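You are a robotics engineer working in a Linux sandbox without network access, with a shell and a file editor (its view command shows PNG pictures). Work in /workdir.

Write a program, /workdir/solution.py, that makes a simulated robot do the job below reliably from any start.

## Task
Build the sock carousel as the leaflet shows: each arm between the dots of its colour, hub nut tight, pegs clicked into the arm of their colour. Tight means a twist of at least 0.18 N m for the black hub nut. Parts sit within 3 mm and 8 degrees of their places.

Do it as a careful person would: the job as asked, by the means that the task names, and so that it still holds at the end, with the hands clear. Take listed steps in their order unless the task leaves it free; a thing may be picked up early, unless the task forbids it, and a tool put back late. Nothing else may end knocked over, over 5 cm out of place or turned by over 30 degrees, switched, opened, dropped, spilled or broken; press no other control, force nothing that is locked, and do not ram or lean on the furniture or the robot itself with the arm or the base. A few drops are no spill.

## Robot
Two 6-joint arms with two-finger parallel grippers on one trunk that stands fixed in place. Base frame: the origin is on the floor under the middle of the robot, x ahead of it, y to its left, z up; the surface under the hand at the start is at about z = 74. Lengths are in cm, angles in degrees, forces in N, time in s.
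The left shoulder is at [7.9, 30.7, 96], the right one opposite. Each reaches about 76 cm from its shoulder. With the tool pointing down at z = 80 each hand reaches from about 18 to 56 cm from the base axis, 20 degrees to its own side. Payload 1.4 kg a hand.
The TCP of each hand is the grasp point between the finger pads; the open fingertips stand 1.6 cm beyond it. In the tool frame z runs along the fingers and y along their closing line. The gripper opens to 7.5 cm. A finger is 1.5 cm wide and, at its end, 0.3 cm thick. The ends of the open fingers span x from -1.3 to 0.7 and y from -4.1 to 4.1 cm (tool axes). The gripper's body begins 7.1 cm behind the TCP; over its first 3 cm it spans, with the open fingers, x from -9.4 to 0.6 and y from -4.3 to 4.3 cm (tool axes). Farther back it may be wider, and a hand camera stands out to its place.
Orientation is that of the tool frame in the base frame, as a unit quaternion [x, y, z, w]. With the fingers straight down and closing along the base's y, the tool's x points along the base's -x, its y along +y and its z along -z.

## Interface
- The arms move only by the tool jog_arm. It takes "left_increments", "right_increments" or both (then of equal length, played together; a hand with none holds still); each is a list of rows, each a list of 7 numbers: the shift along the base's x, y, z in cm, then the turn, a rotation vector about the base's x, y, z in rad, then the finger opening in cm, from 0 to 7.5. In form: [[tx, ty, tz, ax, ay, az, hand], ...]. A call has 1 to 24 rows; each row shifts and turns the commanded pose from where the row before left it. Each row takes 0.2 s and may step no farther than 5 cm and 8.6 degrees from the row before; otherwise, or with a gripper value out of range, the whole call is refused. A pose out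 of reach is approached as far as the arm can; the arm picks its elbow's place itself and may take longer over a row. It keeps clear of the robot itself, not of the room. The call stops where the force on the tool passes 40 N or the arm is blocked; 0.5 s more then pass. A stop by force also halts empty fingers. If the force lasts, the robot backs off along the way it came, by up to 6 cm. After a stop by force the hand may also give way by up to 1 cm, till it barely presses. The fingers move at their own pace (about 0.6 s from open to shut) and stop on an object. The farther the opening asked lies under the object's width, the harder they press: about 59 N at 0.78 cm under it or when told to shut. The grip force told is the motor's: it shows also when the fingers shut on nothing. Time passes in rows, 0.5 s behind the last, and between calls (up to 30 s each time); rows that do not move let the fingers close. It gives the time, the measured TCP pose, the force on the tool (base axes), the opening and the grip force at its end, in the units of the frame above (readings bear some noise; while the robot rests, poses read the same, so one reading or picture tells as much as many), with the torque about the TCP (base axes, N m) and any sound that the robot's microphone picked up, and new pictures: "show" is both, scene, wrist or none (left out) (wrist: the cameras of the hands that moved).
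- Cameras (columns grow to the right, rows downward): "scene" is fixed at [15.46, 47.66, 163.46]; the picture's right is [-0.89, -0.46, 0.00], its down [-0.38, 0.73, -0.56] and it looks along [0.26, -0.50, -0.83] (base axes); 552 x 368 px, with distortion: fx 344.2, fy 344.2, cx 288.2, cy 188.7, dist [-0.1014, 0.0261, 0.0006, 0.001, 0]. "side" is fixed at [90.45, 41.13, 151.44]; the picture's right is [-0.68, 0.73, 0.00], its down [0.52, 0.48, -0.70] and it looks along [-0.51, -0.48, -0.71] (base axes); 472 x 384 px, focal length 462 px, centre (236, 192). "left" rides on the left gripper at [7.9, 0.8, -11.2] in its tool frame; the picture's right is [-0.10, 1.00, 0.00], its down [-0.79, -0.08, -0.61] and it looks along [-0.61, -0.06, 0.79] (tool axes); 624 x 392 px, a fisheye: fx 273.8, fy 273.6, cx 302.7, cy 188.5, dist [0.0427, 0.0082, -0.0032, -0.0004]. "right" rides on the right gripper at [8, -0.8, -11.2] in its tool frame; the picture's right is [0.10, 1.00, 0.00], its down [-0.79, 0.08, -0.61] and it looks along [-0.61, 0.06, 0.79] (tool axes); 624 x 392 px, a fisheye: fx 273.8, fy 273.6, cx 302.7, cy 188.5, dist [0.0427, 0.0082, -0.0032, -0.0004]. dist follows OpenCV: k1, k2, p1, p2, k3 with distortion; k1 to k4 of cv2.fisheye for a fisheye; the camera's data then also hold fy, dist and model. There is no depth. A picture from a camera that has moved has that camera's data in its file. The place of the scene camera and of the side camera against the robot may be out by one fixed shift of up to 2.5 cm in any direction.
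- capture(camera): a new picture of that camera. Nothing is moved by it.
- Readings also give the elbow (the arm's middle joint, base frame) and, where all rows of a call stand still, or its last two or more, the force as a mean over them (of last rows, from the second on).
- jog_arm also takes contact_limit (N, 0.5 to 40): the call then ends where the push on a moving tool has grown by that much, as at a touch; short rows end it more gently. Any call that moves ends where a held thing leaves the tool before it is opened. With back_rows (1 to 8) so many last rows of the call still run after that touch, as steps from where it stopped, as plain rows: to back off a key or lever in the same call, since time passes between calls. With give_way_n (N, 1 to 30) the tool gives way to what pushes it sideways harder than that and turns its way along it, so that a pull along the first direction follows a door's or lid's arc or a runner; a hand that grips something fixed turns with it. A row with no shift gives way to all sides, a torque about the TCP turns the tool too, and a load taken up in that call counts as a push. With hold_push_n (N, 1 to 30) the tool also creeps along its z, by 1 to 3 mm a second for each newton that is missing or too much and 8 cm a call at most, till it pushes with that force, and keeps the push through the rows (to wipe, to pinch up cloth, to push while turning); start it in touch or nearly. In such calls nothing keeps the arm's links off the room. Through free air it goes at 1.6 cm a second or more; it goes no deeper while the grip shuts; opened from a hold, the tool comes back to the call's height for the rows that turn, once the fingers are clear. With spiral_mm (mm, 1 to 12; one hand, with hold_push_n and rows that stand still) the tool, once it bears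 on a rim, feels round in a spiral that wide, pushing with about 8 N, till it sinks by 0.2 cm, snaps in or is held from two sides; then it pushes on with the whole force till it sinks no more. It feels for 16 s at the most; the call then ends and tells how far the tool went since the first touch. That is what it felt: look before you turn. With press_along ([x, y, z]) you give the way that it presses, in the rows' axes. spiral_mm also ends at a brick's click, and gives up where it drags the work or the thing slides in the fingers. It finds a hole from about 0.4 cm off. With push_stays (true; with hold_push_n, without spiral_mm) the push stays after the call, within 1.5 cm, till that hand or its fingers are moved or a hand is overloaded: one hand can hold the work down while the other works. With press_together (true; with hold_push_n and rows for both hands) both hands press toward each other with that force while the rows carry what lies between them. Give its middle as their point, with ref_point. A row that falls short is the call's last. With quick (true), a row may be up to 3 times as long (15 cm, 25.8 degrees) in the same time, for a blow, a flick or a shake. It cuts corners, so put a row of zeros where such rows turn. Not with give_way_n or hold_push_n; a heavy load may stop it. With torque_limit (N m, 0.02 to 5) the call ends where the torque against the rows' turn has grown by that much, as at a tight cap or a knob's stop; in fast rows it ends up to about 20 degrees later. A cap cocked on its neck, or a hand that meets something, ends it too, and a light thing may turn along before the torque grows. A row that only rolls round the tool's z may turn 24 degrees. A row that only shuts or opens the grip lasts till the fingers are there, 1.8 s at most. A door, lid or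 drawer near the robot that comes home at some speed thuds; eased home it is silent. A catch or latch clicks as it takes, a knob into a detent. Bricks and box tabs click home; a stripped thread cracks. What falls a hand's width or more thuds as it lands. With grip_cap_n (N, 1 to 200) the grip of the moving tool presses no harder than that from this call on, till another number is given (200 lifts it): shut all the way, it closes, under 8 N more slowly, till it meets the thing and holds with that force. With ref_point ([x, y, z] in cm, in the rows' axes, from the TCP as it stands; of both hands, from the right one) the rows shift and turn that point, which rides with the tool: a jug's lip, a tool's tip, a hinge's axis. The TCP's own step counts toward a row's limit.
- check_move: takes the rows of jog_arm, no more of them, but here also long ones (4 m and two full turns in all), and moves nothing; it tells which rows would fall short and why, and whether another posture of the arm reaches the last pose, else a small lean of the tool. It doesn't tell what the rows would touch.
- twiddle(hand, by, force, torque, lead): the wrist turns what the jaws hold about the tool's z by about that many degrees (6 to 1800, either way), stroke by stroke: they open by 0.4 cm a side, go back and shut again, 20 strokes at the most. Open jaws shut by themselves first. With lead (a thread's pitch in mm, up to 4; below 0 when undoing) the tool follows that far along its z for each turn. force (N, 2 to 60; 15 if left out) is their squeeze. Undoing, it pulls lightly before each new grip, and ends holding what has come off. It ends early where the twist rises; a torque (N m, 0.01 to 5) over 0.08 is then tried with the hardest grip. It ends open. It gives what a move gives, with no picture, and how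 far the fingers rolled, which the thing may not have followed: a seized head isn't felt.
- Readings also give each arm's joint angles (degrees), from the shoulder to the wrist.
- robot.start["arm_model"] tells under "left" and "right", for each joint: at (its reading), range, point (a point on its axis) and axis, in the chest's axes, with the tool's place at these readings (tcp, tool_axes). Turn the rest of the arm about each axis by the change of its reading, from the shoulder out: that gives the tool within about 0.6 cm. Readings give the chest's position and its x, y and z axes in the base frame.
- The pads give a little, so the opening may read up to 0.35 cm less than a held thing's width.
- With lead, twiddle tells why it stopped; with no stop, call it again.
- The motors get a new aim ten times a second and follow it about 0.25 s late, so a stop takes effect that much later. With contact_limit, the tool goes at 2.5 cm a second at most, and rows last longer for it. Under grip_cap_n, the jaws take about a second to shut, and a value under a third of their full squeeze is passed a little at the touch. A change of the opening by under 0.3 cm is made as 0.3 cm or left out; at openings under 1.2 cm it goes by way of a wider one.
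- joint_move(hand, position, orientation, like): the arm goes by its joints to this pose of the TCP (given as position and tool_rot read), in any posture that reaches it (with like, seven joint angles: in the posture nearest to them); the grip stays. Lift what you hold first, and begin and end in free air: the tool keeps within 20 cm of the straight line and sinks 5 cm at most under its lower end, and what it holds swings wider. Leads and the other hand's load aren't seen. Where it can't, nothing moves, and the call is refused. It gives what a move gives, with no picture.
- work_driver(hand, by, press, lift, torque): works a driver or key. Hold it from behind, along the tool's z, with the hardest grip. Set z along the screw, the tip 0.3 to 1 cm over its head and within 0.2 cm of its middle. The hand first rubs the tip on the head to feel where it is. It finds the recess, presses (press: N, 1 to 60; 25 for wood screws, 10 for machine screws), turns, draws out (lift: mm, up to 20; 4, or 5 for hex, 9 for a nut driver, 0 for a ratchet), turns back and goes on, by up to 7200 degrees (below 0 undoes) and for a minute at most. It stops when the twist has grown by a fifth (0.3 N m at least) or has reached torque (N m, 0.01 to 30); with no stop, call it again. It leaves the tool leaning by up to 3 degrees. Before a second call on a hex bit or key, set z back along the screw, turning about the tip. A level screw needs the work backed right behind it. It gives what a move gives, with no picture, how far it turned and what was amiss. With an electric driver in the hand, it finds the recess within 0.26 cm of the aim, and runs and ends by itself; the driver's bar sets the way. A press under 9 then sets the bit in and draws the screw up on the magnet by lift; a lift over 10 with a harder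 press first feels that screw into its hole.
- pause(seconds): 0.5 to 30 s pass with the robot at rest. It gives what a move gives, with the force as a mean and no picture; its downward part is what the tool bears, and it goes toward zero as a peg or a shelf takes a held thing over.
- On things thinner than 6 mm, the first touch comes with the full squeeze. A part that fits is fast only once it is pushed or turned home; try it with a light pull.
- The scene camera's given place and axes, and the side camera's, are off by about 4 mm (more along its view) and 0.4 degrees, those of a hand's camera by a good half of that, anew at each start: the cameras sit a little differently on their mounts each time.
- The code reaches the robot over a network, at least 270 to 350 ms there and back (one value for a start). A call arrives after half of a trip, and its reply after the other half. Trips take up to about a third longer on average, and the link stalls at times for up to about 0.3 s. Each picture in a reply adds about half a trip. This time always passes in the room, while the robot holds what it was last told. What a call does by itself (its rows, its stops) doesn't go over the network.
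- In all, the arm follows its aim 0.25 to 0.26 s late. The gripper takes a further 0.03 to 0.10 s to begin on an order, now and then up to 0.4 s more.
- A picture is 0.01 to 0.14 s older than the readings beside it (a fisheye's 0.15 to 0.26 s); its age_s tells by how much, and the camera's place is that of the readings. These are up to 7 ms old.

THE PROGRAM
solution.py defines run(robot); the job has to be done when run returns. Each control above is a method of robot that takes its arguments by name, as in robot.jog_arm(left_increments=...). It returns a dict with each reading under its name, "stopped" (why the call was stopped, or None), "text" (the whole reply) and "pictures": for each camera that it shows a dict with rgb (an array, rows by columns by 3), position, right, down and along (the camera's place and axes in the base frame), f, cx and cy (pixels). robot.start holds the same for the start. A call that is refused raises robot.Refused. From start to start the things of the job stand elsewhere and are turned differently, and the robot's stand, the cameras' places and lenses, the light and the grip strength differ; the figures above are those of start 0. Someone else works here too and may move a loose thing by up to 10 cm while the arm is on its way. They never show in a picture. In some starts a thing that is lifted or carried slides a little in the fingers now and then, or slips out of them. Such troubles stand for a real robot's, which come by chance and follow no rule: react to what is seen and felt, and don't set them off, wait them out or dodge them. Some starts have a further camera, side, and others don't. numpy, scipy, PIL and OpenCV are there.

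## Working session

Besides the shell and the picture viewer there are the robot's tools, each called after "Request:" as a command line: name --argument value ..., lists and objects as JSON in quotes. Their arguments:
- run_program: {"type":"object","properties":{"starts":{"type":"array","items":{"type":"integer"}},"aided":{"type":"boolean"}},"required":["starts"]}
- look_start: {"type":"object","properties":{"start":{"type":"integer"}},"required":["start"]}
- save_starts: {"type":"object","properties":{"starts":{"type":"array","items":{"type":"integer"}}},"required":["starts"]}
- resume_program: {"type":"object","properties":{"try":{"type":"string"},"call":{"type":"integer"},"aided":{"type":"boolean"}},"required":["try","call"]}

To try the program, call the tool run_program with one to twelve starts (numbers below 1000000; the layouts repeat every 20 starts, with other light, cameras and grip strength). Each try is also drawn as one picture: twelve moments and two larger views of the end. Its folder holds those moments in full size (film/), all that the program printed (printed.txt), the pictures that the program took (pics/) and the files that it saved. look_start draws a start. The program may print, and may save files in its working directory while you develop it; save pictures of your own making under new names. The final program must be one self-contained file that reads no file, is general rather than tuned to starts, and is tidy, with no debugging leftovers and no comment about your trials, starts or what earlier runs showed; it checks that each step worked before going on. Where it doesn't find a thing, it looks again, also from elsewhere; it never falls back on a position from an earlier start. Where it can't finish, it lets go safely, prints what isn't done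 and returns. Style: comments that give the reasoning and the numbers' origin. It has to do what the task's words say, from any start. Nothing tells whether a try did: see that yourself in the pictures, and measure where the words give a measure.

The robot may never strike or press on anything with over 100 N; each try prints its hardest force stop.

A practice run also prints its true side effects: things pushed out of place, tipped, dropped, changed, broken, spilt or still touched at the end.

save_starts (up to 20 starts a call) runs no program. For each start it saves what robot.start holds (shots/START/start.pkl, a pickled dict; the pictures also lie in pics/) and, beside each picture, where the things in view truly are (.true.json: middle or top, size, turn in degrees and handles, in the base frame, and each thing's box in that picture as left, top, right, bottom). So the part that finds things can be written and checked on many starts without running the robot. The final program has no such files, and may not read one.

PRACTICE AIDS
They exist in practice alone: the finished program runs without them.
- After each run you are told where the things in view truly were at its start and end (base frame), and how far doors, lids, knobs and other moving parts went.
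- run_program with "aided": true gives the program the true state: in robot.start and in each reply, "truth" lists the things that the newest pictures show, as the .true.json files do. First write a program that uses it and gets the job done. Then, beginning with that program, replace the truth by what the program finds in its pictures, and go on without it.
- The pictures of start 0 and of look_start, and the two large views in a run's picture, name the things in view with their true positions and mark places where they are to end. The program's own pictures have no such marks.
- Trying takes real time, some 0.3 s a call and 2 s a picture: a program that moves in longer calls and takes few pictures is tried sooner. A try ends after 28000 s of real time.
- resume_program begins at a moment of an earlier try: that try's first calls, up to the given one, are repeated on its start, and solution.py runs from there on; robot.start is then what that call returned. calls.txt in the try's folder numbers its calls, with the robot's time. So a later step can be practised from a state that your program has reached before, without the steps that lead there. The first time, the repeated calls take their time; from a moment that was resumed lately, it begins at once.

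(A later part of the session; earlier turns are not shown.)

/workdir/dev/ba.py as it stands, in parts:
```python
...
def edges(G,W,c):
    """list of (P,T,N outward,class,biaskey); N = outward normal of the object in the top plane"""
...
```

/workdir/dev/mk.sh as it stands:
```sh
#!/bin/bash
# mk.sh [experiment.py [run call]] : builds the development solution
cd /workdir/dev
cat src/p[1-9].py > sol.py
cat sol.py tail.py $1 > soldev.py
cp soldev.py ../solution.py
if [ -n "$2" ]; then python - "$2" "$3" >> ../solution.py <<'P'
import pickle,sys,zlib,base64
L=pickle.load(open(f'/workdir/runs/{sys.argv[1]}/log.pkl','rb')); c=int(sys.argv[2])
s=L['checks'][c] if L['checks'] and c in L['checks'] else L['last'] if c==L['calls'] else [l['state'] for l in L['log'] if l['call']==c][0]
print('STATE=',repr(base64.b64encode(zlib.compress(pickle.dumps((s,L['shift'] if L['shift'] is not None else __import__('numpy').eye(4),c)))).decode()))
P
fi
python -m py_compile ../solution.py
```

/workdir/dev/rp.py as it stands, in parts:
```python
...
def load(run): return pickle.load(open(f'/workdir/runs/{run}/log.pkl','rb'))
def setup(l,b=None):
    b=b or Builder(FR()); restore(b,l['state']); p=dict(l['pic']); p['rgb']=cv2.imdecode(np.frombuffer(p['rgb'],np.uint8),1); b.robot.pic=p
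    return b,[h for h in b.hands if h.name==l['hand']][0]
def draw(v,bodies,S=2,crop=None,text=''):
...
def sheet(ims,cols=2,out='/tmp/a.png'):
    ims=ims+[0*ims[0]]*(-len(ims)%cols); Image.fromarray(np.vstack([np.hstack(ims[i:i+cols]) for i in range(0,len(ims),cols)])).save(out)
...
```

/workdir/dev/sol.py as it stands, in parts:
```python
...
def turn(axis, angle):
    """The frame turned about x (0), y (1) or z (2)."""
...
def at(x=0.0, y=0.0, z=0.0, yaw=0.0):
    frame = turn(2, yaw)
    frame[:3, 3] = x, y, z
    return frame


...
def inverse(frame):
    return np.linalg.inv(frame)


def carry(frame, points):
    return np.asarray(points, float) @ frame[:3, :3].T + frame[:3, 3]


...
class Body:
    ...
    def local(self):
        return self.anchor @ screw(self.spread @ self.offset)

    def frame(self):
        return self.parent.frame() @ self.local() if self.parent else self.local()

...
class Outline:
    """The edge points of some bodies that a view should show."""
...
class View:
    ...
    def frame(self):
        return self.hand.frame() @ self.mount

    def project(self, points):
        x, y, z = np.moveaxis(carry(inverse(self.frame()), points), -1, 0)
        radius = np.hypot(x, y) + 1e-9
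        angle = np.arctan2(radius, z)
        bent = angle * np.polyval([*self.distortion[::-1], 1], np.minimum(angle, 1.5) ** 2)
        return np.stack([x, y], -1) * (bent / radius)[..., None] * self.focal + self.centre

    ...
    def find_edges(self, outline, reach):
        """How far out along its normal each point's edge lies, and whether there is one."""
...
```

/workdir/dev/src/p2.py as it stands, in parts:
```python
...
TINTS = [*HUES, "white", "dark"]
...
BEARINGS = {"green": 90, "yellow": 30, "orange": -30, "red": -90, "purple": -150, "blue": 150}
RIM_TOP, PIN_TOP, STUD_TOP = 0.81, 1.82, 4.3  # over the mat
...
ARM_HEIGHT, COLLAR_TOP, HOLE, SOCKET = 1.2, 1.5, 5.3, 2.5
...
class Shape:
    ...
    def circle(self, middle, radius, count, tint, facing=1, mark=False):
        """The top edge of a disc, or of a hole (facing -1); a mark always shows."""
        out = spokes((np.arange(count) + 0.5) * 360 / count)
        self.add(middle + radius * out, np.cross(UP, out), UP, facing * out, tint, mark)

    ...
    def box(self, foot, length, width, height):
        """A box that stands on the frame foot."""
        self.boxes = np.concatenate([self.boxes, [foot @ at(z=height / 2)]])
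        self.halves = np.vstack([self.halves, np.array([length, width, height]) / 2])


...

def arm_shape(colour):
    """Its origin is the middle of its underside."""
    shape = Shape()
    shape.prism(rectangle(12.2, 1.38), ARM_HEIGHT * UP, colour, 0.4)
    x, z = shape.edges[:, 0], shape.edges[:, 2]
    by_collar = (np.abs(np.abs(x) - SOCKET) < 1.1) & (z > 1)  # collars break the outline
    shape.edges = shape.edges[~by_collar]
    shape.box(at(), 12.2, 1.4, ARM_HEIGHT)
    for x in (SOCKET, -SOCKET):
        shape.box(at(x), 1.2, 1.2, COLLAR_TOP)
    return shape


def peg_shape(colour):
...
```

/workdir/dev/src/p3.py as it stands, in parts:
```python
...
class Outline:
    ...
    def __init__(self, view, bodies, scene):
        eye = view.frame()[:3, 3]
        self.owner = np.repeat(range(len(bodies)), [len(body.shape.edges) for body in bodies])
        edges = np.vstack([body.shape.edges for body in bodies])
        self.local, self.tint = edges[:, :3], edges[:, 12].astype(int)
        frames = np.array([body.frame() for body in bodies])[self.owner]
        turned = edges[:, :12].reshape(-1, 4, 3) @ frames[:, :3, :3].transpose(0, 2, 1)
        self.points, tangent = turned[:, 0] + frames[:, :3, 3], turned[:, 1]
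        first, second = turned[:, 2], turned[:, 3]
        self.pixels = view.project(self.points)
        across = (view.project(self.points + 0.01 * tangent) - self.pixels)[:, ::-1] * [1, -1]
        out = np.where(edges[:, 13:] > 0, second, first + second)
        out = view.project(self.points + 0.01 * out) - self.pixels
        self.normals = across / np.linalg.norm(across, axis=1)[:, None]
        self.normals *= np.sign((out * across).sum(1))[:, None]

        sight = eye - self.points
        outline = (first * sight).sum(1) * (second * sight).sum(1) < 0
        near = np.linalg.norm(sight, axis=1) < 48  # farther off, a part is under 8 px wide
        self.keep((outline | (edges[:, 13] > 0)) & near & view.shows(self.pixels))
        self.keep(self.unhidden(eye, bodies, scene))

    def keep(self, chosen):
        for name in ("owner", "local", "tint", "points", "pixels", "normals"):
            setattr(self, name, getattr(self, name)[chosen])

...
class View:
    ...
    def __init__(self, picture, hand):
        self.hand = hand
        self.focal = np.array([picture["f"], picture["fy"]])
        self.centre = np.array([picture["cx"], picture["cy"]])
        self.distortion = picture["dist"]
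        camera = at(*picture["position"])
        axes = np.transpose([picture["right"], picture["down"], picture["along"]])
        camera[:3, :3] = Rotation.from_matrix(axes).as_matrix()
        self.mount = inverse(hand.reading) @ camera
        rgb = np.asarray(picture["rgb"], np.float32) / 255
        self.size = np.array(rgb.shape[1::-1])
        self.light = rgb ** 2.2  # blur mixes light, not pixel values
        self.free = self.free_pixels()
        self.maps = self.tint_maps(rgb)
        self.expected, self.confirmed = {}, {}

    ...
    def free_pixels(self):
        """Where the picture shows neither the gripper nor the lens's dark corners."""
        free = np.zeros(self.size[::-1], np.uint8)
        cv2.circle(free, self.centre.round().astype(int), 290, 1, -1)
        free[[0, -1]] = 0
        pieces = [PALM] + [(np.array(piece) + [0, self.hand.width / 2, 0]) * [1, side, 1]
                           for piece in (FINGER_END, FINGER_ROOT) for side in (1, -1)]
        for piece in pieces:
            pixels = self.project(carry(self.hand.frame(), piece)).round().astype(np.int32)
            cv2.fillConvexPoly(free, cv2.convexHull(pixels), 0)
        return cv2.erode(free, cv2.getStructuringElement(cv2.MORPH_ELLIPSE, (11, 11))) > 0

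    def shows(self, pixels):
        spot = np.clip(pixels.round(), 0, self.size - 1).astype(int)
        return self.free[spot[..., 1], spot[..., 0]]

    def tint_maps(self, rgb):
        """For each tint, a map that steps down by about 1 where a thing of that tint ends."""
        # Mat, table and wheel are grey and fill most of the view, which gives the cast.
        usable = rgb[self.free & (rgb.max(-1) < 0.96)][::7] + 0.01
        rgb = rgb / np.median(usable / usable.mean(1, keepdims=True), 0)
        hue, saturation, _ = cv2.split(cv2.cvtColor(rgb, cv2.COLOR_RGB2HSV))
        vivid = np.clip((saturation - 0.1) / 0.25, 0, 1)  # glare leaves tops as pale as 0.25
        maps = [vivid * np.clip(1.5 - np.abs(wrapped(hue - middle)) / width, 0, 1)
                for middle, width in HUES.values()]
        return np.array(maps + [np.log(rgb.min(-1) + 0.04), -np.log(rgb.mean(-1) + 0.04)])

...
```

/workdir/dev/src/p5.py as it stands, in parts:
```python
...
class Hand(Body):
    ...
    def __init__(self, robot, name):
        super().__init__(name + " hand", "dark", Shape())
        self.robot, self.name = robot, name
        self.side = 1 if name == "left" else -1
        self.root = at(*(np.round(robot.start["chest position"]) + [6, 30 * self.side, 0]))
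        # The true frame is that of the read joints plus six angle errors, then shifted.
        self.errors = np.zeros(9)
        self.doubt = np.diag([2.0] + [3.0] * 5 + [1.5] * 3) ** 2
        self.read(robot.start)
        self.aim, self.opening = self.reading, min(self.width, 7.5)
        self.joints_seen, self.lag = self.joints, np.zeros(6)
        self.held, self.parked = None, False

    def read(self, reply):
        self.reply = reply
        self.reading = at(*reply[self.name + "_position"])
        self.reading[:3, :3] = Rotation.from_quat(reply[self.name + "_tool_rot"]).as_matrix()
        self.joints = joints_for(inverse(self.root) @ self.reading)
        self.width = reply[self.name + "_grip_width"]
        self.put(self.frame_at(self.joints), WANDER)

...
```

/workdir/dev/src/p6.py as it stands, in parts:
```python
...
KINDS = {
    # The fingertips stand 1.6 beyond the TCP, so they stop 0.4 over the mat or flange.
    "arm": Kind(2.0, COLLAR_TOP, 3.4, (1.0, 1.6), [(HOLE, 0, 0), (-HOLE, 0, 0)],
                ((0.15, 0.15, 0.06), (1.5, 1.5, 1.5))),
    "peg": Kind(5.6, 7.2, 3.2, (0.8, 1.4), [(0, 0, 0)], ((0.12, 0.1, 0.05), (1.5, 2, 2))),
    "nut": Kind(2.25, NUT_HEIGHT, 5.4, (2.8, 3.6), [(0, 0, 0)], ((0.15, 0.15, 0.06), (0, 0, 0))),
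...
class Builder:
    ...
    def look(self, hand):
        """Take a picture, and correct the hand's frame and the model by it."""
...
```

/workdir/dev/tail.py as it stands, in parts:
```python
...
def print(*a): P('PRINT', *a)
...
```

```bash
cd /workdir/dev; grep -v "stroke\|route" ../runs/016_start4/log.txt | cut -c1-260 | head -50; python rp.py 016_start4 10,11,14,15 1.6 2 120,40,540,330
```

```text
[   5   14.2]   look2 r sup 0.97 corr [ 0.16 -0.03  0.15 -0.47 -0.51  0.17] wheel [41.27 -6.09] 0.1 123/131 
[   7   18.3]   look3 r sup 0.94 corr [ 0.17  0.01 -0.01  0.26  0.06  0.16] wheel [41.29 -6.12] 0.1 109/118 
[  12   31.8]   look5 l sup 0.92 corr [ 0.25 -0.11  0.    0.14 -0.08 -0.05] wheel [41.31 -6.11] 0.0 122/128 
[  14   35.2]   look6 l sup 0.95 corr [-0.16 -0.21 -0.18 -0.38  0.1  -0.14] wheel [41.34 -6.1 ] 0.1 118/128 
[  14   35.2] survey [array([-0.18,  0.05, -0.75, -2.55,  0.88, -1.21,  0.91, -0.37, -0.26]), array([-0.73,  0.33, -0.51,  0.94,  1.3 ,  0.55,  2.39, -0.04, -0.09])] missing [] known 25 board [41.29 -6.09 74.88] 0.03348945231128074
[  14   35.2]   shift (-2.267702763596148+0.15354564561665462j) -0.06593572013976899 0.017826068864136416
[  14   35.2] ==== STEP green arm
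[  14   35.2]   pick left green arm lean 5 [-23.32  30.93 116.16  30.1   -5.86 -66.37]
[  17   44.4]   look7 l sup 0.95 corr [ 0.24  0.24  0.08 -0.27 -0.25  0.36] wheel [41.3  -6.12] -0.0 18/20 green arm 57/61 off [0. 0. 0. 0. 0. 0.] true [37.5, 19.0, 75.6] yaw -90.0 tilt 0 est-true [ 0.05 -0.12  0.  ] -0.1
[  19   48.7]   look8 l sup 0.95 corr [-0.08 -0.27  0.04 -0.13  0.04 -0.52] wheel [41.29 -6.14] 0.0 6/6 green arm 58/61 off [0. 0. 0. 0. 0. 0.] true [37.5, 19.0, 75.6] yaw -90.0 tilt 0 est-true [0.05 0.01 0.  ] -0.2
[  21   52.9]   look9 l sup 0.95 corr [ 0.02  0.04 -0.    0.01 -0.02  0.01] wheel [41.24 -6.17] 0.6 2/2 green arm 58/61 off [0. 0. 0. 0. 0. 0.] true [37.5, 19.0, 75.6] yaw -90.0 tilt 0 est-true [0.05 0.02 0.  ] -0.3
[  21   52.9]   settled [ 0.03  0.18 -0.24 -0.21  0.17  0.09] q [-23.14  28.93 115.49  33.22  -5.87 -66.58] lag [ 0.36  1.6   0.81 -1.72  0.78  0.6 ]
[  23   57.0]   TEXT ['left_mean force: [0.58, -0.18, 2.59]', 'right_mean force: [1.34, 0.75, 2.19]']
[  23   57.0]   width 1.29
[  24   57.0]   look10 l sup 0.96 corr [-0.01 -0.02  0.03 -0.    0.04 -0.04] wheel [41.24 -6.17] 0.6 0/0 green arm 22/23 off [0. 0. 0. 0. 0. 0.] true [37.4, 19.0, 75.7] yaw -90.0 tilt 0 est-true [ 0.09  0.01 -0.1 ] -0.4
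[  27   62.1]   look11 l sup 0.94 corr [ 0.32  0.11 -0.29  0.37 -0.37  0.48] wheel [41.3  -6.15] 0.1 175/185 green arm 22/27 off [-0.01  0.05 -0.02  0.97  0.23  0.29] true [38.7, 2.1, 81.0] yaw -89.0 tilt 1 est-true [-0.01 -0.06 -0.14] -0.1
[  29   66.6]   look12 l sup 0.93 corr [-0.21 -0.04  0.05  0.06  0.18 -0.23] wheel [41.31 -6.09] 0.2 157/167 green arm 23/27 off [ 0.16  0.1  -0.05  1.52 -1.27 -0.7 ] true [38.8, 2.1, 77.9] yaw -90.0 tilt 1 est-true [-0.06  0.06  0.09] -1.0
[  32   74.3]   look13 l sup 0.92 corr [-0.02  0.02  0.02  0.1   0.02 -0.05] wheel [41.31 -6.09] 0.2 156/172 green arm 25/27 off [-0.05  0.01 -0.01  0.37  0.33 -0.36] true [39.1, 1.7, 78.1] yaw -89.0 tilt 2 est-true [-0.08 -0.01 -0.12] -0.6
[  35   82.1]   look14 l sup 0.92 corr [ 0.02 -0.01 -0.01 -0.07 -0.02  0.06] wheel [41.32 -6.09] 0.2 155/169 green arm 23/27 off [-0.02  0.06 -0.01  0.76  0.12 -0.59] true [39.0, 1.9, 78.0] yaw -89.0 tilt 1 est-true [-0.03  0.04 -0.05] -1.0
[  35   82.1]   settled [-0.05  0.03  0.02  0.    0.42 -0.11] q [-42.36  47.58  79.31  49.3   -5.75 -46.31] lag [ 0.12  1.56  0.88 -1.44  1.    0.63]
[  37   85.1]   look15 l sup 0.95 corr [ 0.02  0.03  0.06  0.01 -0.   -0.03] wheel [41.33 -6.09] 0.2 147/154 green arm 25/27 off [-0.01  0.07 -0.    0.69  0.18 -0.66] true [39.0, 1.9, 77.3] yaw -89.0 tilt 1 est-true [-0.03  0.03 -0.06] -1.1
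[  40   89.6]   look16 l sup 0.95 corr [-0.05 -0.   -0.24  0.18  0.18 -0.01] wheel [41.3  -6.09] 0.2 176/183 green arm 22/27 off [-0.03  0.08 -0.01  0.92  0.05  0.04] true [38.8, 2.2, 80.9] yaw -89.0 tilt 1 est-true [ 0.01 -0.05 -0.06] 0.1
[  42   93.9]   look17 l sup 0.95 corr [ 0.05 -0.11  0.18 -0.18 -0.18 -0.05] wheel [41.31 -6.11] 0.3 162/171 green arm 26/27 off [-0.03  0.05 -0.01  0.86  0.05 -0.35] true [39.1, 2.1, 78.4] yaw -90.0 tilt 0 est-true [-0.07 -0.1  -0.1 ] -0.3
[  44   98.1]   look18 l sup 0.94 corr [-0.01  0.01 -0.02 -0.    0.02  0.07] wheel [41.32 -6.11] 0.4 161/169 green arm 23/27 off [-0.01  0.05 -0.    0.39  0.13 -0.66] true [39.1, 1.9, 78.0] yaw -89.0 tilt 0 est-true [-0.1  -0.01 -0.09] -0.8
[  44   98.1]   settled [-0.02 -0.01 -0.01 -0.08 -0.66 -0.07] q [-42.52  47.13  80.23  48.21  -5.3  -45.89] lag [ 0.22  1.65  0.94 -1.58  1.09  0.88]
[  46  100.8]   look19 l sup 0.90 corr [-0.01  0.02  0.06 -0.02 -0.05 -0.09] wheel [41.29 -6.11] 0.3 135/152 green arm 24/27 off [-0.03  0.08 -0.    0.55  0.32 -0.75] true [39.0, 2.0, 77.3] yaw -89.0 tilt 0 est-true [-0.08 -0.09 -0.07] -0.9
[  49  105.2]   look20 l sup 0.94 corr [ 0.02 -0.16 -0.12 -0.06 -0.14  0.09] wheel [41.29 -6.1 ] 0.4 174/185 green arm 23/27 off [-0.    0.06 -0.01  0.96  0.29  0.01] true [38.9, 2.2, 81.2] yaw -89.0 tilt 1 est-true [ 0.01 -0.09 -0.11] 0.1
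[  51  109.4]   look21 l sup 0.97 corr [ 0.01  0.14  0.06  0.1   0.16 -0.1 ] wheel [41.29 -6.09] 0.4 159/164 green arm 26/27 off [-0.03  0.09 -0.    0.78  0.15 -0.64] true [39.0, 2.3, 78.2] yaw -89.0 tilt 0 est-true [-0.08 -0.04 -0.1 ] -1.1
[  55  120.5]   look22 l sup 0.94 corr [-0.01 -0.01  0.02 -0.01  0.01 -0.1 ] wheel [41.27 -6.09] 0.4 158/167 green arm 24/27 off [-0.09  0.07 -0.    0.57  0.36 -0.69] true [39.1, 2.0, 78.1] yaw -89.0 tilt 0 est-true [-0.11 -0.06 -0.08] -0.8
[  55  120.5]   settled [ 0.03  0.03  0.1  -0.22 -0.23 -0.05] q [-42.34  47.14  79.99  48.68  -5.41 -45.84] lag [ 0.3   1.57  0.92 -1.51  0.97  0.66]
[  57  123.6]   look23 l sup 0.95 corr [-0.   -0.01  0.04 -0.04 -0.    0.16] wheel [41.31 -6.08] 0.6 145/153 green arm 25/27 off [-0.03  0.06 -0.    0.61  0.31 -0.61] true [39.0, 2.0, 77.3] yaw -89.0 tilt 1 est-true [-0.09 -0.03 -0.04] -0.5
[  60  127.9]   look24 l sup 0.95 corr [-0.1  -0.02 -0.22  0.18  0.17 -0.05] wheel [41.3  -6.08] 0.6 176/184 green arm 23/27 off [-0.02  0.04 -0.01  0.88  0.27  0.01] true [38.9, 2.2, 80.9] yaw -88.0 tilt 1 est-true [ 0.   -0.1  -0.06] -0.6
[  62  132.1]   look25 l sup 0.94 corr [ 0.11 -0.03  0.19 -0.15 -0.14 -0.06] wheel [41.3  -6.08] 0.5 161/170 green arm 23/27 off [-0.    0.11 -0.02  0.92 -0.32 -0.67] true [39.0, 2.2, 78.2] yaw -89.0 tilt 0 est-true [-0.07 -0.08 -0.02] -1.0
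[  65  139.8]   look26 l sup 0.89 corr [ 0.   -0.03 -0.04  0.05 -0.03  0.01] wheel [41.29 -6.08] 0.5 152/171 green arm 22/27 off [ 0.03  0.04 -0.01  0.71 -0.05 -0.62] true [39.0, 2.1, 78.0] yaw -88.0 tilt 1 est-true [-0.05 -0.11 -0.  ] -1.5
[  65  139.8]   settled [-0.    0.06  0.08 -0.18 -0.01  0.01] q [-42.24  46.82  80.49  48.28  -5.76 -45.83] lag [ 0.3   1.63  0.7  -1.17  0.85  0.58]
[  67  142.8]   look27 l sup 0.93 corr [ 0.04  0.03  0.09 -0.09 -0.03  0.26] wheel [41.33 -6.08] 0.8 147/159 green arm 25/27 off [-0.02  0.1  -0.    0.63  0.16 -0.66] true [39.1, 2.0, 77.4] yaw -88.0 tilt 1 est-true [-0.03 -0.11 -0.09] -1.1
[  70  147.3]   look28 l sup 0.96 corr [ 0.12  0.14 -0.16 -0.06 -0.04  0.09] wheel [41.29 -6.07] 0.5 163/169 green arm 25/27 off [ 0.04  0.05 -0.    0.82  0.98  0.23] true [38.6, 2.6, 80.7] yaw -88.0 tilt 1 est-true [-0.07  0.05 -0.13] -0.5
[  72  151.5]   look29 l sup 0.89 corr [-0.14 -0.11  0.08  0.12  0.05 -0.28] wheel [41.29 -6.05] 0.5 141/160 green arm 24/27 off [-0.04  0.05 -0.01  0.56  0.24 -0.77] true [38.9, 2.1, 78.1] yaw -89.0 tilt 1 est-true [-0.05 -0.08 -0.05] -1.4
[  77  166.2]   look30 l sup 0.90 corr [-0.01  0.01  0.02  0.01  0.    0.03] wheel [41.31 -6.05] 0.6 151/169 green arm 23/27 off [-0.07  0.06 -0.01  0.81  0.29 -0.63] true [39.0, 2.0, 78.1] yaw -88.0 tilt 0 est-true [-0.09 -0.02 -0.08] -1.2
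[  77  166.2]   settled [-0.05  0.03  0.1  -0.06  0.22  0.26] q [-42.35  47.21  79.83  48.97  -5.5  -45.51] lag [ 0.17  1.65  0.77 -1.39  1.01  0.61]
[  79  169.2]   look31 l sup 0.90 corr [ 0.01 -0.01  0.09 -0.1  -0.02  0.06] wheel [41.33 -6.05] 0.7 137/154 green arm 25/27 off [-0.02  0.06 -0.01  0.5   0.11 -0.64] true [39.0, 2.1, 77.3] yaw -88.0 tilt 0 est-true [-0.09 -0.1  -0.02] -1.2
[  80  171.3] PRINT the green arm does not go onto its pins
[  80  171.3] PRINT Not finished: the green arm does not go onto its pins
[  80  171.3] cpu 10.058689897 pics 31
```

View /tmp/a.png

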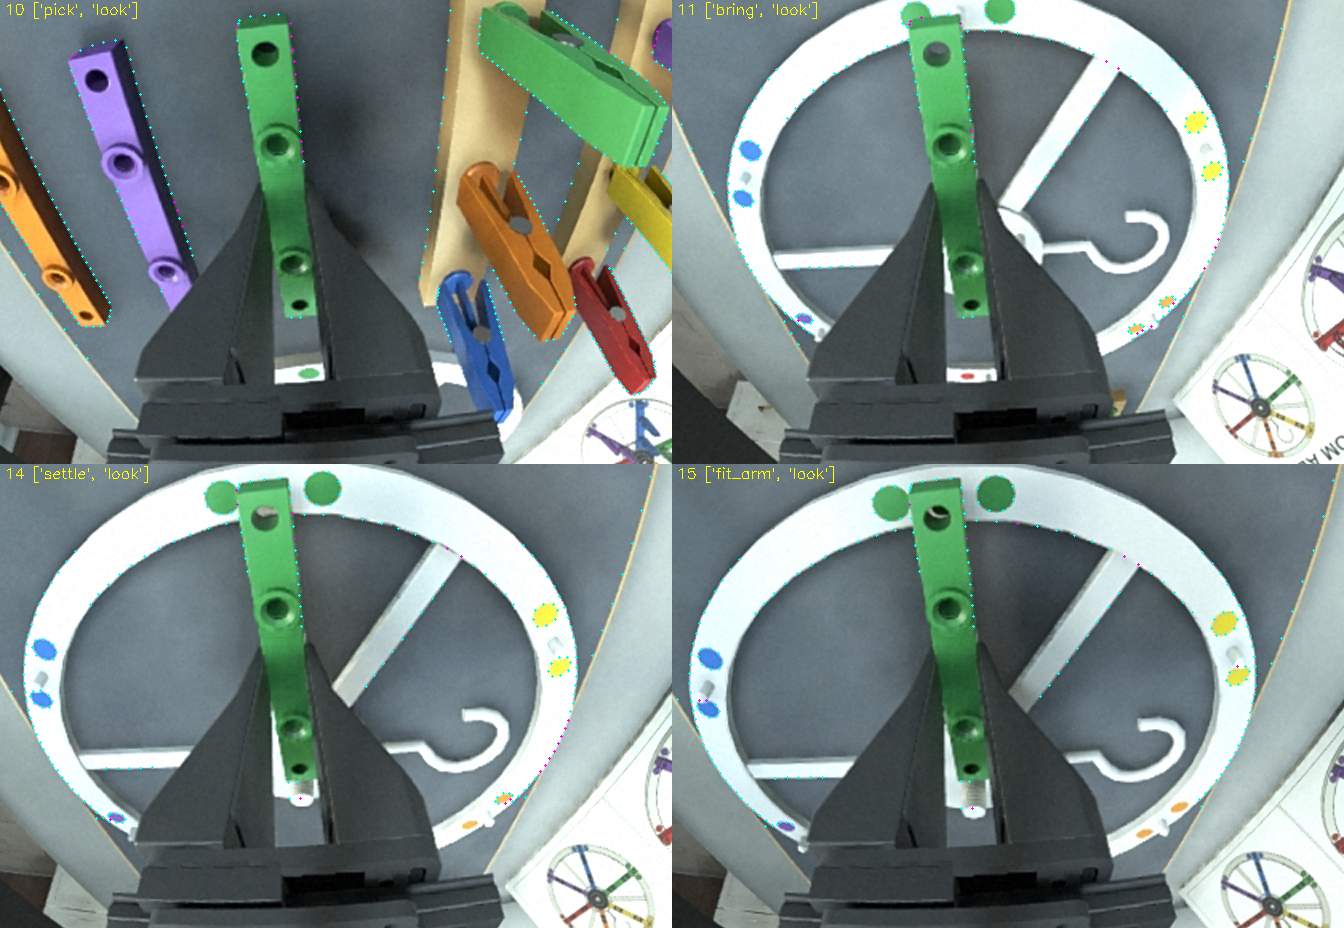

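```bash
cd /workdir/dev; cat > /tmp/z.py <<'E'
from rp import *
L=load('016_start4')['log']; ims=[]
for n in (10,15,19,23,27,31):
    l=[l for l in L if l['n']==n][0]; b,h=setup(l); v=b.look(h)
    ims.append(draw(v,[],3.6,(245,35,335,270),str(n)))
sheet(ims,6)
E
PYTHONPATH=. python /tmp/z.py
```

```text
Traceback (most recent call last):
  File "/tmp/z.py", line 1, in <module>
    from rp import *
  File "/workdir/dev/rp.py", line 3, in <module>
    import numpy as np,cv2
ModuleNotFoundError: No module named 'cv2'
```

```bash
cd /workdir/dev; cp /tmp/z.py z.py; python z.py
```

```text
(no output)
```

View /tmp/a.png

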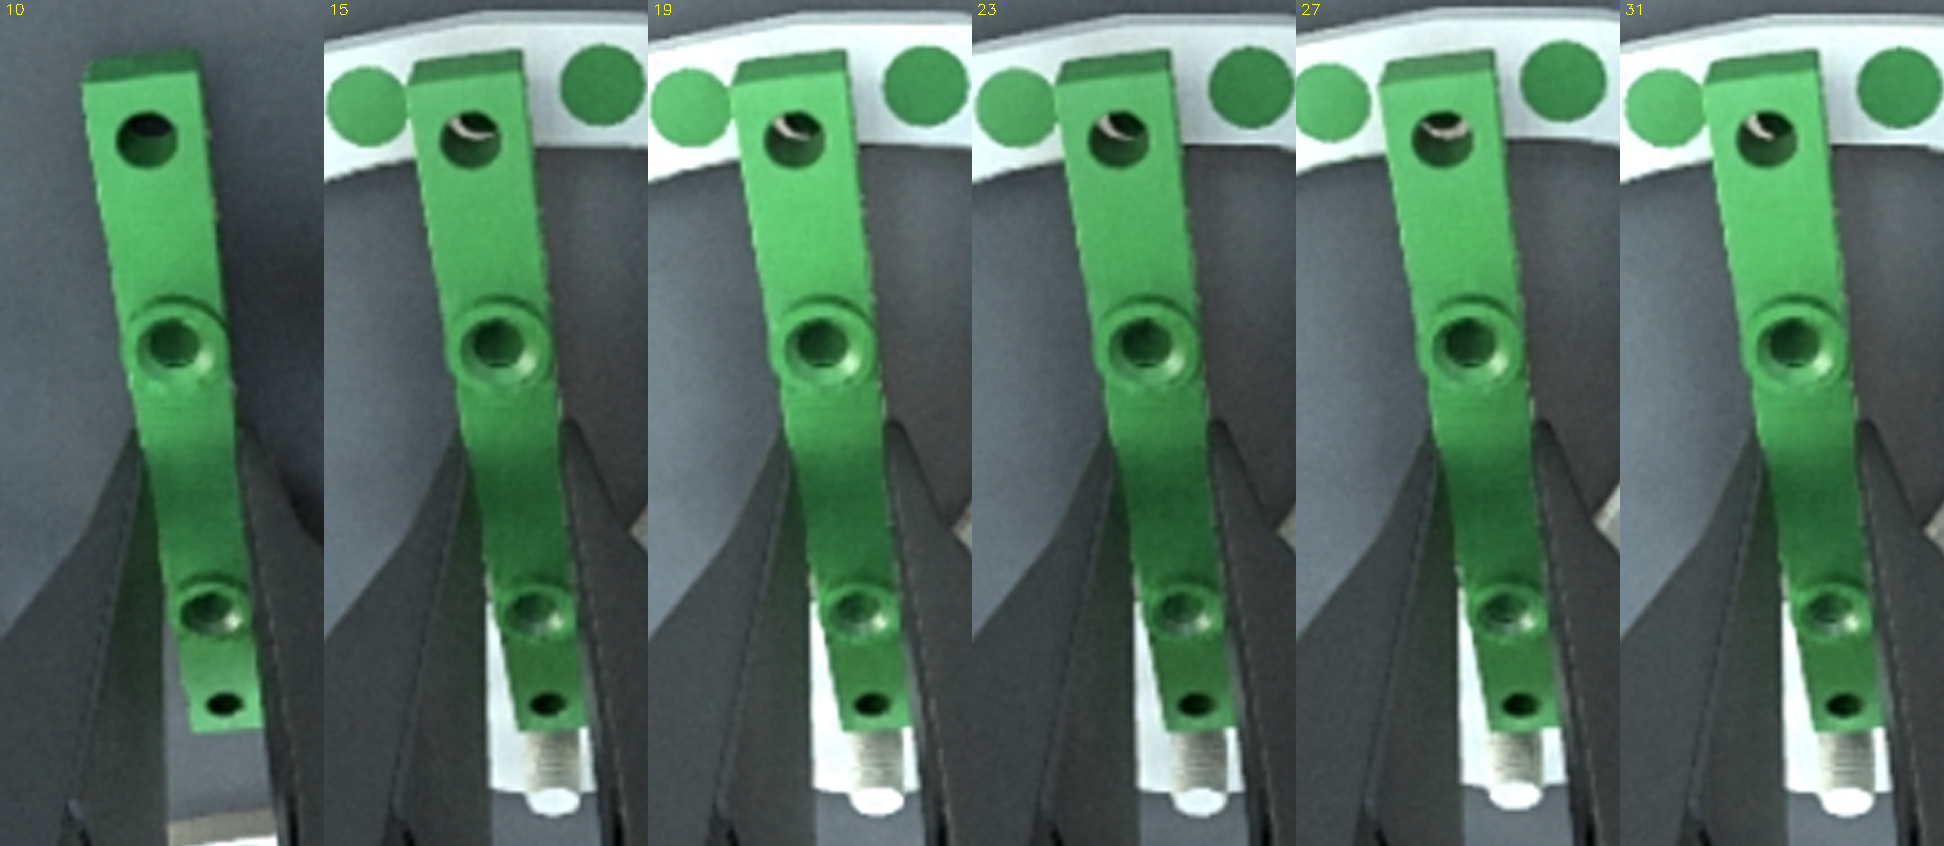

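```bash
cd /workdir/dev; cat > z.py <<'E'
from rp import *
# rim residual vs angle
R={0:[],1:[]}
for run in ('016_start4','016_start5'):
  for l in load(run)['log']:
    if l['where'][-1]!='look' or l['n']%2: continue
    b,h=setup(l)
    try: v=b.look(h)
    except Trouble: continue
    w=b.kit.wheel
    if v.expected.get(w,0)<80: continue
    o=Outline(v,[w],b.kit.known); off,f=v.find_edges(o,3)
    r=np.hypot(o.local[:,0],o.local[:,1]); a=np.degrees(np.arctan2(o.local[:,1],o.local[:,0]))%360
    out=o.local*[1,1,0]/r[:,None]
    sc=((v.project(carry(w.frame(),o.local+0.01*out))-o.pixels)*o.normals).sum(1)/0.01
    for k,r0 in enumerate((14.18,12.41)):
        m=f&(abs(r-r0)<0.01)&(abs(sc)>10)
        R[k]+=list(zip(a[m],off[m]/sc[m]))
for k in R:
    A=np.array(R[k]); print(k,len(A),A[:,1].mean(),A[:,1].std())
    for n in (12,16,18,20,24,30,32,36,48):
        c=(np.exp(1j*np.radians(A[:,0]*n))*(A[:,1]-A[:,1].mean())).mean()*2; print('  ',n,'%.3f %.0f'%(abs(c),np.degrees(np.angle(c))),end='')
    print()
# in-hand poses
for run in ('016_start4','016_start5','016_start9'):
  for l in load(run)['log']:
    if l['where'][-2]=='pick':
        b,h=setup(l)
        if h.width>2: continue
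        for arm in b.kit.arms.values():
            F=inverse(h.frame())@arm.frame()
            if np.linalg.norm(F[:3,3])<3:
                try: v=b.look(h)
                except Trouble: pass
                print(run,l['n'],h.name,arm,F[:3,3],F[1,:3]*57)
E
python z.py; grep "look" ../runs/016_start9/log.txt | cut -c1-250 | tail -6
```

```text
0 693 -0.0005218460560825982 0.01729904826250289
   12 0.002 6   16 0.001 -3   18 0.002 84   20 0.001 88   24 0.002 178   30 0.001 167   32 0.000 127   36 0.005 -173   48 0.001 43
1 432 -0.004006721293468069 0.02530726438273084
   12 0.003 161   16 0.005 -174   18 0.008 -19   20 0.003 174   24 0.004 -156   30 0.001 -3   32 0.001 98   36 0.003 -120   48 0.002 121
016_start4 10 left green arm [ 0.03 -0.04  2.13] [  0.26 -57.     0.06]
016_start5 10 left green arm [ 0.23 -0.04  1.95] [  0.08 -57.     0.17]
016_start5 19 left purple arm [ 0.21 -0.1   1.86] [  0.29 -57.     0.04]
016_start5 28 left orange arm [0.95 0.12 1.75] [  0.08 -57.    -0.36]
016_start5 37 right blue arm [-0.24 -0.09  2.05] [-0.13 57.    0.1 ]
016_start5 46 right yellow arm [1.31 0.03 1.54] [-0.01 57.    0.05]
016_start5 55 right red arm [ 0.22 -0.31  1.91] [ 0.14 57.    0.51]
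016_start9 10 left green arm [ 0.2  -0.21  1.73] [  0.23 -57.     0.33]
[  14   38.0]   look6 l sup 0.96 corr [ 0.26 -0.32 -0.14 -1.09  0.29 -0.17] wheel [41.55 -1.75] -7.9 100/110 
[  17   47.1]   look7 l sup 0.88 corr [-1.13  0.64  0.54  0.49  0.24  0.33] wheel [41.51 -1.73] -7.9 16/17 green arm 38/41 off [0. 0. 0. 0. 0. 0.] true [37.5, 19.0, 75.6] yaw -90.0 tilt 0 est-true [ 0.07 -0.04  0.  ] 0.0
[  19   51.2]   look8 l sup 0.96 corr [-0.03 -0.36  0.04 -0.34  0.03 -0.58] wheel [41.52 -1.81] -8.0 4/4 green arm 50/50 off [0. 0. 0. 0. 0. 0.] true [37.5, 19.0, 75.6] yaw -90.0 tilt 0 est-true [ 0.1  -0.05  0.  ] -0.2
[  21   55.3]   look9 l sup 0.96 corr [ 0.01  0.02 -0.   -0.03 -0.07 -0.03] wheel [41.54 -1.75] -7.8 9/10 green arm 58/61 off [0. 0. 0. 0. 0. 0.] true [37.5, 19.0, 75.6] yaw -90.0 tilt 0 est-true [ 0.05 -0.02  0.  ] -0.3
[  24   59.6]   look10 l sup 0.90 corr [0.   0.01 0.04 0.05 0.03 0.04] wheel [41.54 -1.75] -7.8 0/0 green arm 2/27 off [0. 0. 0. 0. 0. 0.] true [38.0, 19.0, 75.7] yaw -90.0 tilt 0 est-true [-0.45 -0.02 -0.1 ] -0.3
[  27   64.5]   look11 l sup 0.85 corr [ 0.41  0.18 -0.17  0.1  -0.46  0.54] wheel [41.49 -1.74] -7.9 173/185 green arm 3/27 off [ 0.07  0.   -0.01  0.01 -0.36  0.05] true [39.7, 2.5, 81.2] yaw -89.0 tilt 1 est-true [-0.5  -0.02 -0.01] -0.4
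```

```bash
cd /workdir/dev; python - <<'E'
import re
def sub(f,a,b,n=1):
    s=open(f).read(); assert s.count(a)>=1,(f,a); open(f,'w').write(s.replace(a,b) if n==0 else s.replace(a,b,n))
sub('src/p2.py','''    shape.box(at(), 12.2, 1.4, ARM_HEIGHT)
    for x in (SOCKET, -SOCKET):
        shape.box(at(x), 1.2, 1.2, COLLAR_TOP)
''','''    shape.box(at(), 12.2, 1.4, ARM_HEIGHT)
    for end in (1, -1):
        shape.box(at(end * SOCKET), 1.2, 1.2, COLLAR_TOP)
        if open_holes:
            shape.circle([end * HOLE, 0, ARM_HEIGHT], 0.36, 10, "dark", mark=True)
''')
sub('src/p2.py','''def arm_shape(colour):
    """Its origin is the middle of its underside."""''','''def arm_shape(colour, open_holes=True):
    """Its origin is the middle of its underside. Its pin holes are dark till pins fill them."""''')
sub('src/p3.py','''        self.keep((outline | (edges[:, 13] > 0)) & near & view.shows(self.pixels))
''','''        mark = edges[:, 13] > 0
        # A held arm's far hole shows in the narrow gap between the fingers.
        margin = np.where(mark & (self.tint == TINTS.index("dark")), 1, 5)
        self.keep((outline | mark) & near & view.shows(self.pixels, margin))
''')
sub('src/p3.py','''        self.mount = inverse(hand.reading) @ camera
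''','''        self.mount = at(y=hand.askew) @ inverse(hand.reading) @ camera
''')
sub('src/p3.py','''        """Where the picture shows neither the gripper nor the lens's dark corners."""''','''        """How far each pixel is from the gripper and from the lens's dark corners."""''')
sub('src/p3.py','''        return cv2.erode(free, cv2.getStructuringElement(cv2.MORPH_ELLIPSE, (11, 11))) > 0

    def shows(self, pixels):
        spot = np.clip(pixels.round(), 0, self.size - 1).astype(int)
        return self.free[spot[..., 1], spot[..., 0]]
''','''        return cv2.distanceTransform(free, cv2.DIST_L2, 5)

    def shows(self, pixels, margin=5):
        spot = np.clip(pixels.round(), 0, self.size - 1).astype(int)
        return self.free[spot[..., 1], spot[..., 0]] > margin
''')
sub('src/p3.py','rgb[self.free & (','rgb[(self.free > 5) & (')
sub('src/p5.py','''        self.held, self.parked = None, False
''','''        self.held, self.parked = None, False
        self.askew = 0.0  # the camera's error along the closing line, found by gripping
''')
E
./mk.sh; cat > z.py <<'E'
from rp import *
for run,ns in (('016_start4',(10,11,12,14,15,16,19,23,27,31)),('016_start5',None)):
  for l in load(run)['log']:
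    if (ns and l['n'] not in ns) or (not ns and l['where'][-2]!='fit_arm'): continue
    b,h=setup(l)
    if not h.held: continue
    v=b.look(h); a=h.held; w=b.kit.wheel
    seat=w.frame()@turn(2,BEARINGS[a.tint])@at(7.9,0,RIM_TOP)
    e=carry(inverse(seat)@a.frame(),KINDS['arm'].marks); e=e[np.argsort(-e[:,0])]; e[:,0]-=[5.3,-5.3]
    o=Outline(v,[a],b.kit.known); off,f=v.find_edges(o,3); m=o.tint==TINTS.index('dark')
    print(run,l['n'],a,v.confirmed[a],v.expected[a],a.spread@a.offset,'ends',e.ravel(),'holes',[(int((m&s).sum()),int((m&f&s).sum()),round(off[m&f&s].mean(),2)) for s in (o.local[:,0]>0,o.local[:,0]<0)])
E
python z.py 2>/dev/null
```

```text
016_start4 11 green arm 42 47 [ 0.01  0.05 -0.02  1.12  0.17  0.36] ends [0.21 0.43 4.49 0.21 0.25 4.42] holes [(10, 10, np.float64(0.29)), (10, 10, np.float64(-0.02))]
016_start4 12 green arm 40 47 [ 0.15  0.05 -0.1   1.36 -0.95  0.17] ends [0.26 0.21 1.65 0.26 0.27 1.43] holes [(10, 8, np.float64(-0.53)), (10, 10, np.float64(-0.08))]
016_start4 14 green arm 40 47 [-0.02  0.01 -0.05  1.3  -0.03  0.26] ends [ 0.03  0.09  1.52  0.03 -0.05  1.49] holes [(10, 8, np.float64(-0.29)), (10, 10, np.float64(-0.07))]
016_start4 15 green arm 46 47 [-0.02  0.01 -0.03  1.15  0.26  0.2 ] ends [ 0.01  0.07  0.79  0.01 -0.05  0.82] holes [(10, 10, np.float64(0.33)), (10, 10, np.float64(-0.08))]
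016_start4 16 green arm 43 47 [-0.01  0.06 -0.02  1.28  0.15  0.35] ends [0.27 0.3  4.5  0.27 0.08 4.36] holes [(10, 10, np.float64(0.29)), (10, 10, np.float64(-0.0))]
016_start4 19 green arm 44 47 [-0.04  0.02 -0.02  1.37  0.38  0.22] ends [ 0.01  0.08  0.77  0.01 -0.07  0.83] holes [(10, 10, np.float64(0.31)), (10, 10, np.float64(-0.02))]
016_start4 23 green arm 41 45 [-0.03 -0.   -0.02  1.23  0.41  0.33] ends [ 0.04  0.09  0.81  0.04 -0.08  0.85] holes [(10, 9, np.float64(0.28)), (9, 9, np.float64(0.06))]
016_start4 27 green arm 43 47 [-0.04  0.05 -0.03  1.57  0.63  0.3 ] ends [-0.06 -0.05  0.79 -0.06 -0.26  0.95] holes [(10, 9, np.float64(0.29)), (10, 10, np.float64(0.07))]
016_start4 31 green arm 43 47 [-0.02  0.02 -0.03  1.34  0.42  0.23] ends [ 0.04  0.1   0.82  0.05 -0.09  0.87] holes [(10, 9, np.float64(0.2)), (10, 10, np.float64(0.03))]
016_start5 14 green arm 39 47 [ 0.    0.03 -0.04  0.11 -0.22 -0.27] ends [-0.03  0.02  0.05 -0.03 -0.02  0.01] holes [(10, 6, np.float64(0.1)), (10, 10, np.float64(-0.46))]
016_start5 24 purple arm 40 47 [ 0.05 -0.05 -0.02 -0.58 -0.03  0.22] ends [ 0.01  0.03  0.04  0.01 -0.03  0.1 ] holes [(10, 6, np.float64(0.16)), (10, 10, np.float64(-0.3))]
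016_start5 33 orange arm 19 21 [ 0.09 -0.05 -0.02 -0.59 -1.   -0.09] ends [ 0.07 -0.04  0.06  0.07 -0.02  0.05] holes [(0, 0, np.float64(nan)), (10, 10, np.float64(0.21))]
016_start5 41 blue arm 41 46 [-0.07  0.    0.03 -0.36 -0.9   0.14] ends [0.06 0.01 0.17 0.06 0.04 0.06] holes [(10, 10, np.float64(0.21)), (10, 6, np.float64(0.31))]
016_start5 50 yellow arm 7 12 [-0.02 -0.07 -0.01 -0.39  0.53 -0.51] ends [ 0.18 -0.04  0.09  0.18 -0.04  0.05] holes [(10, 7, np.float64(0.12)), (0, 0, np.float64(nan))]
016_start5 59 red arm 41 47 [ 0.04  0.01 -0.01  0.54  0.08  0.06] ends [-0.01  0.03 -0.   -0.01  0.03 -0.02] holes [(10, 10, np.float64(-0.3)), (10, 6, np.float64(0.17))]
```

```bash
cd /workdir/dev; python rp.py 016_start5 32,33,49,50 1.2 2
```

```text
(no output)
```

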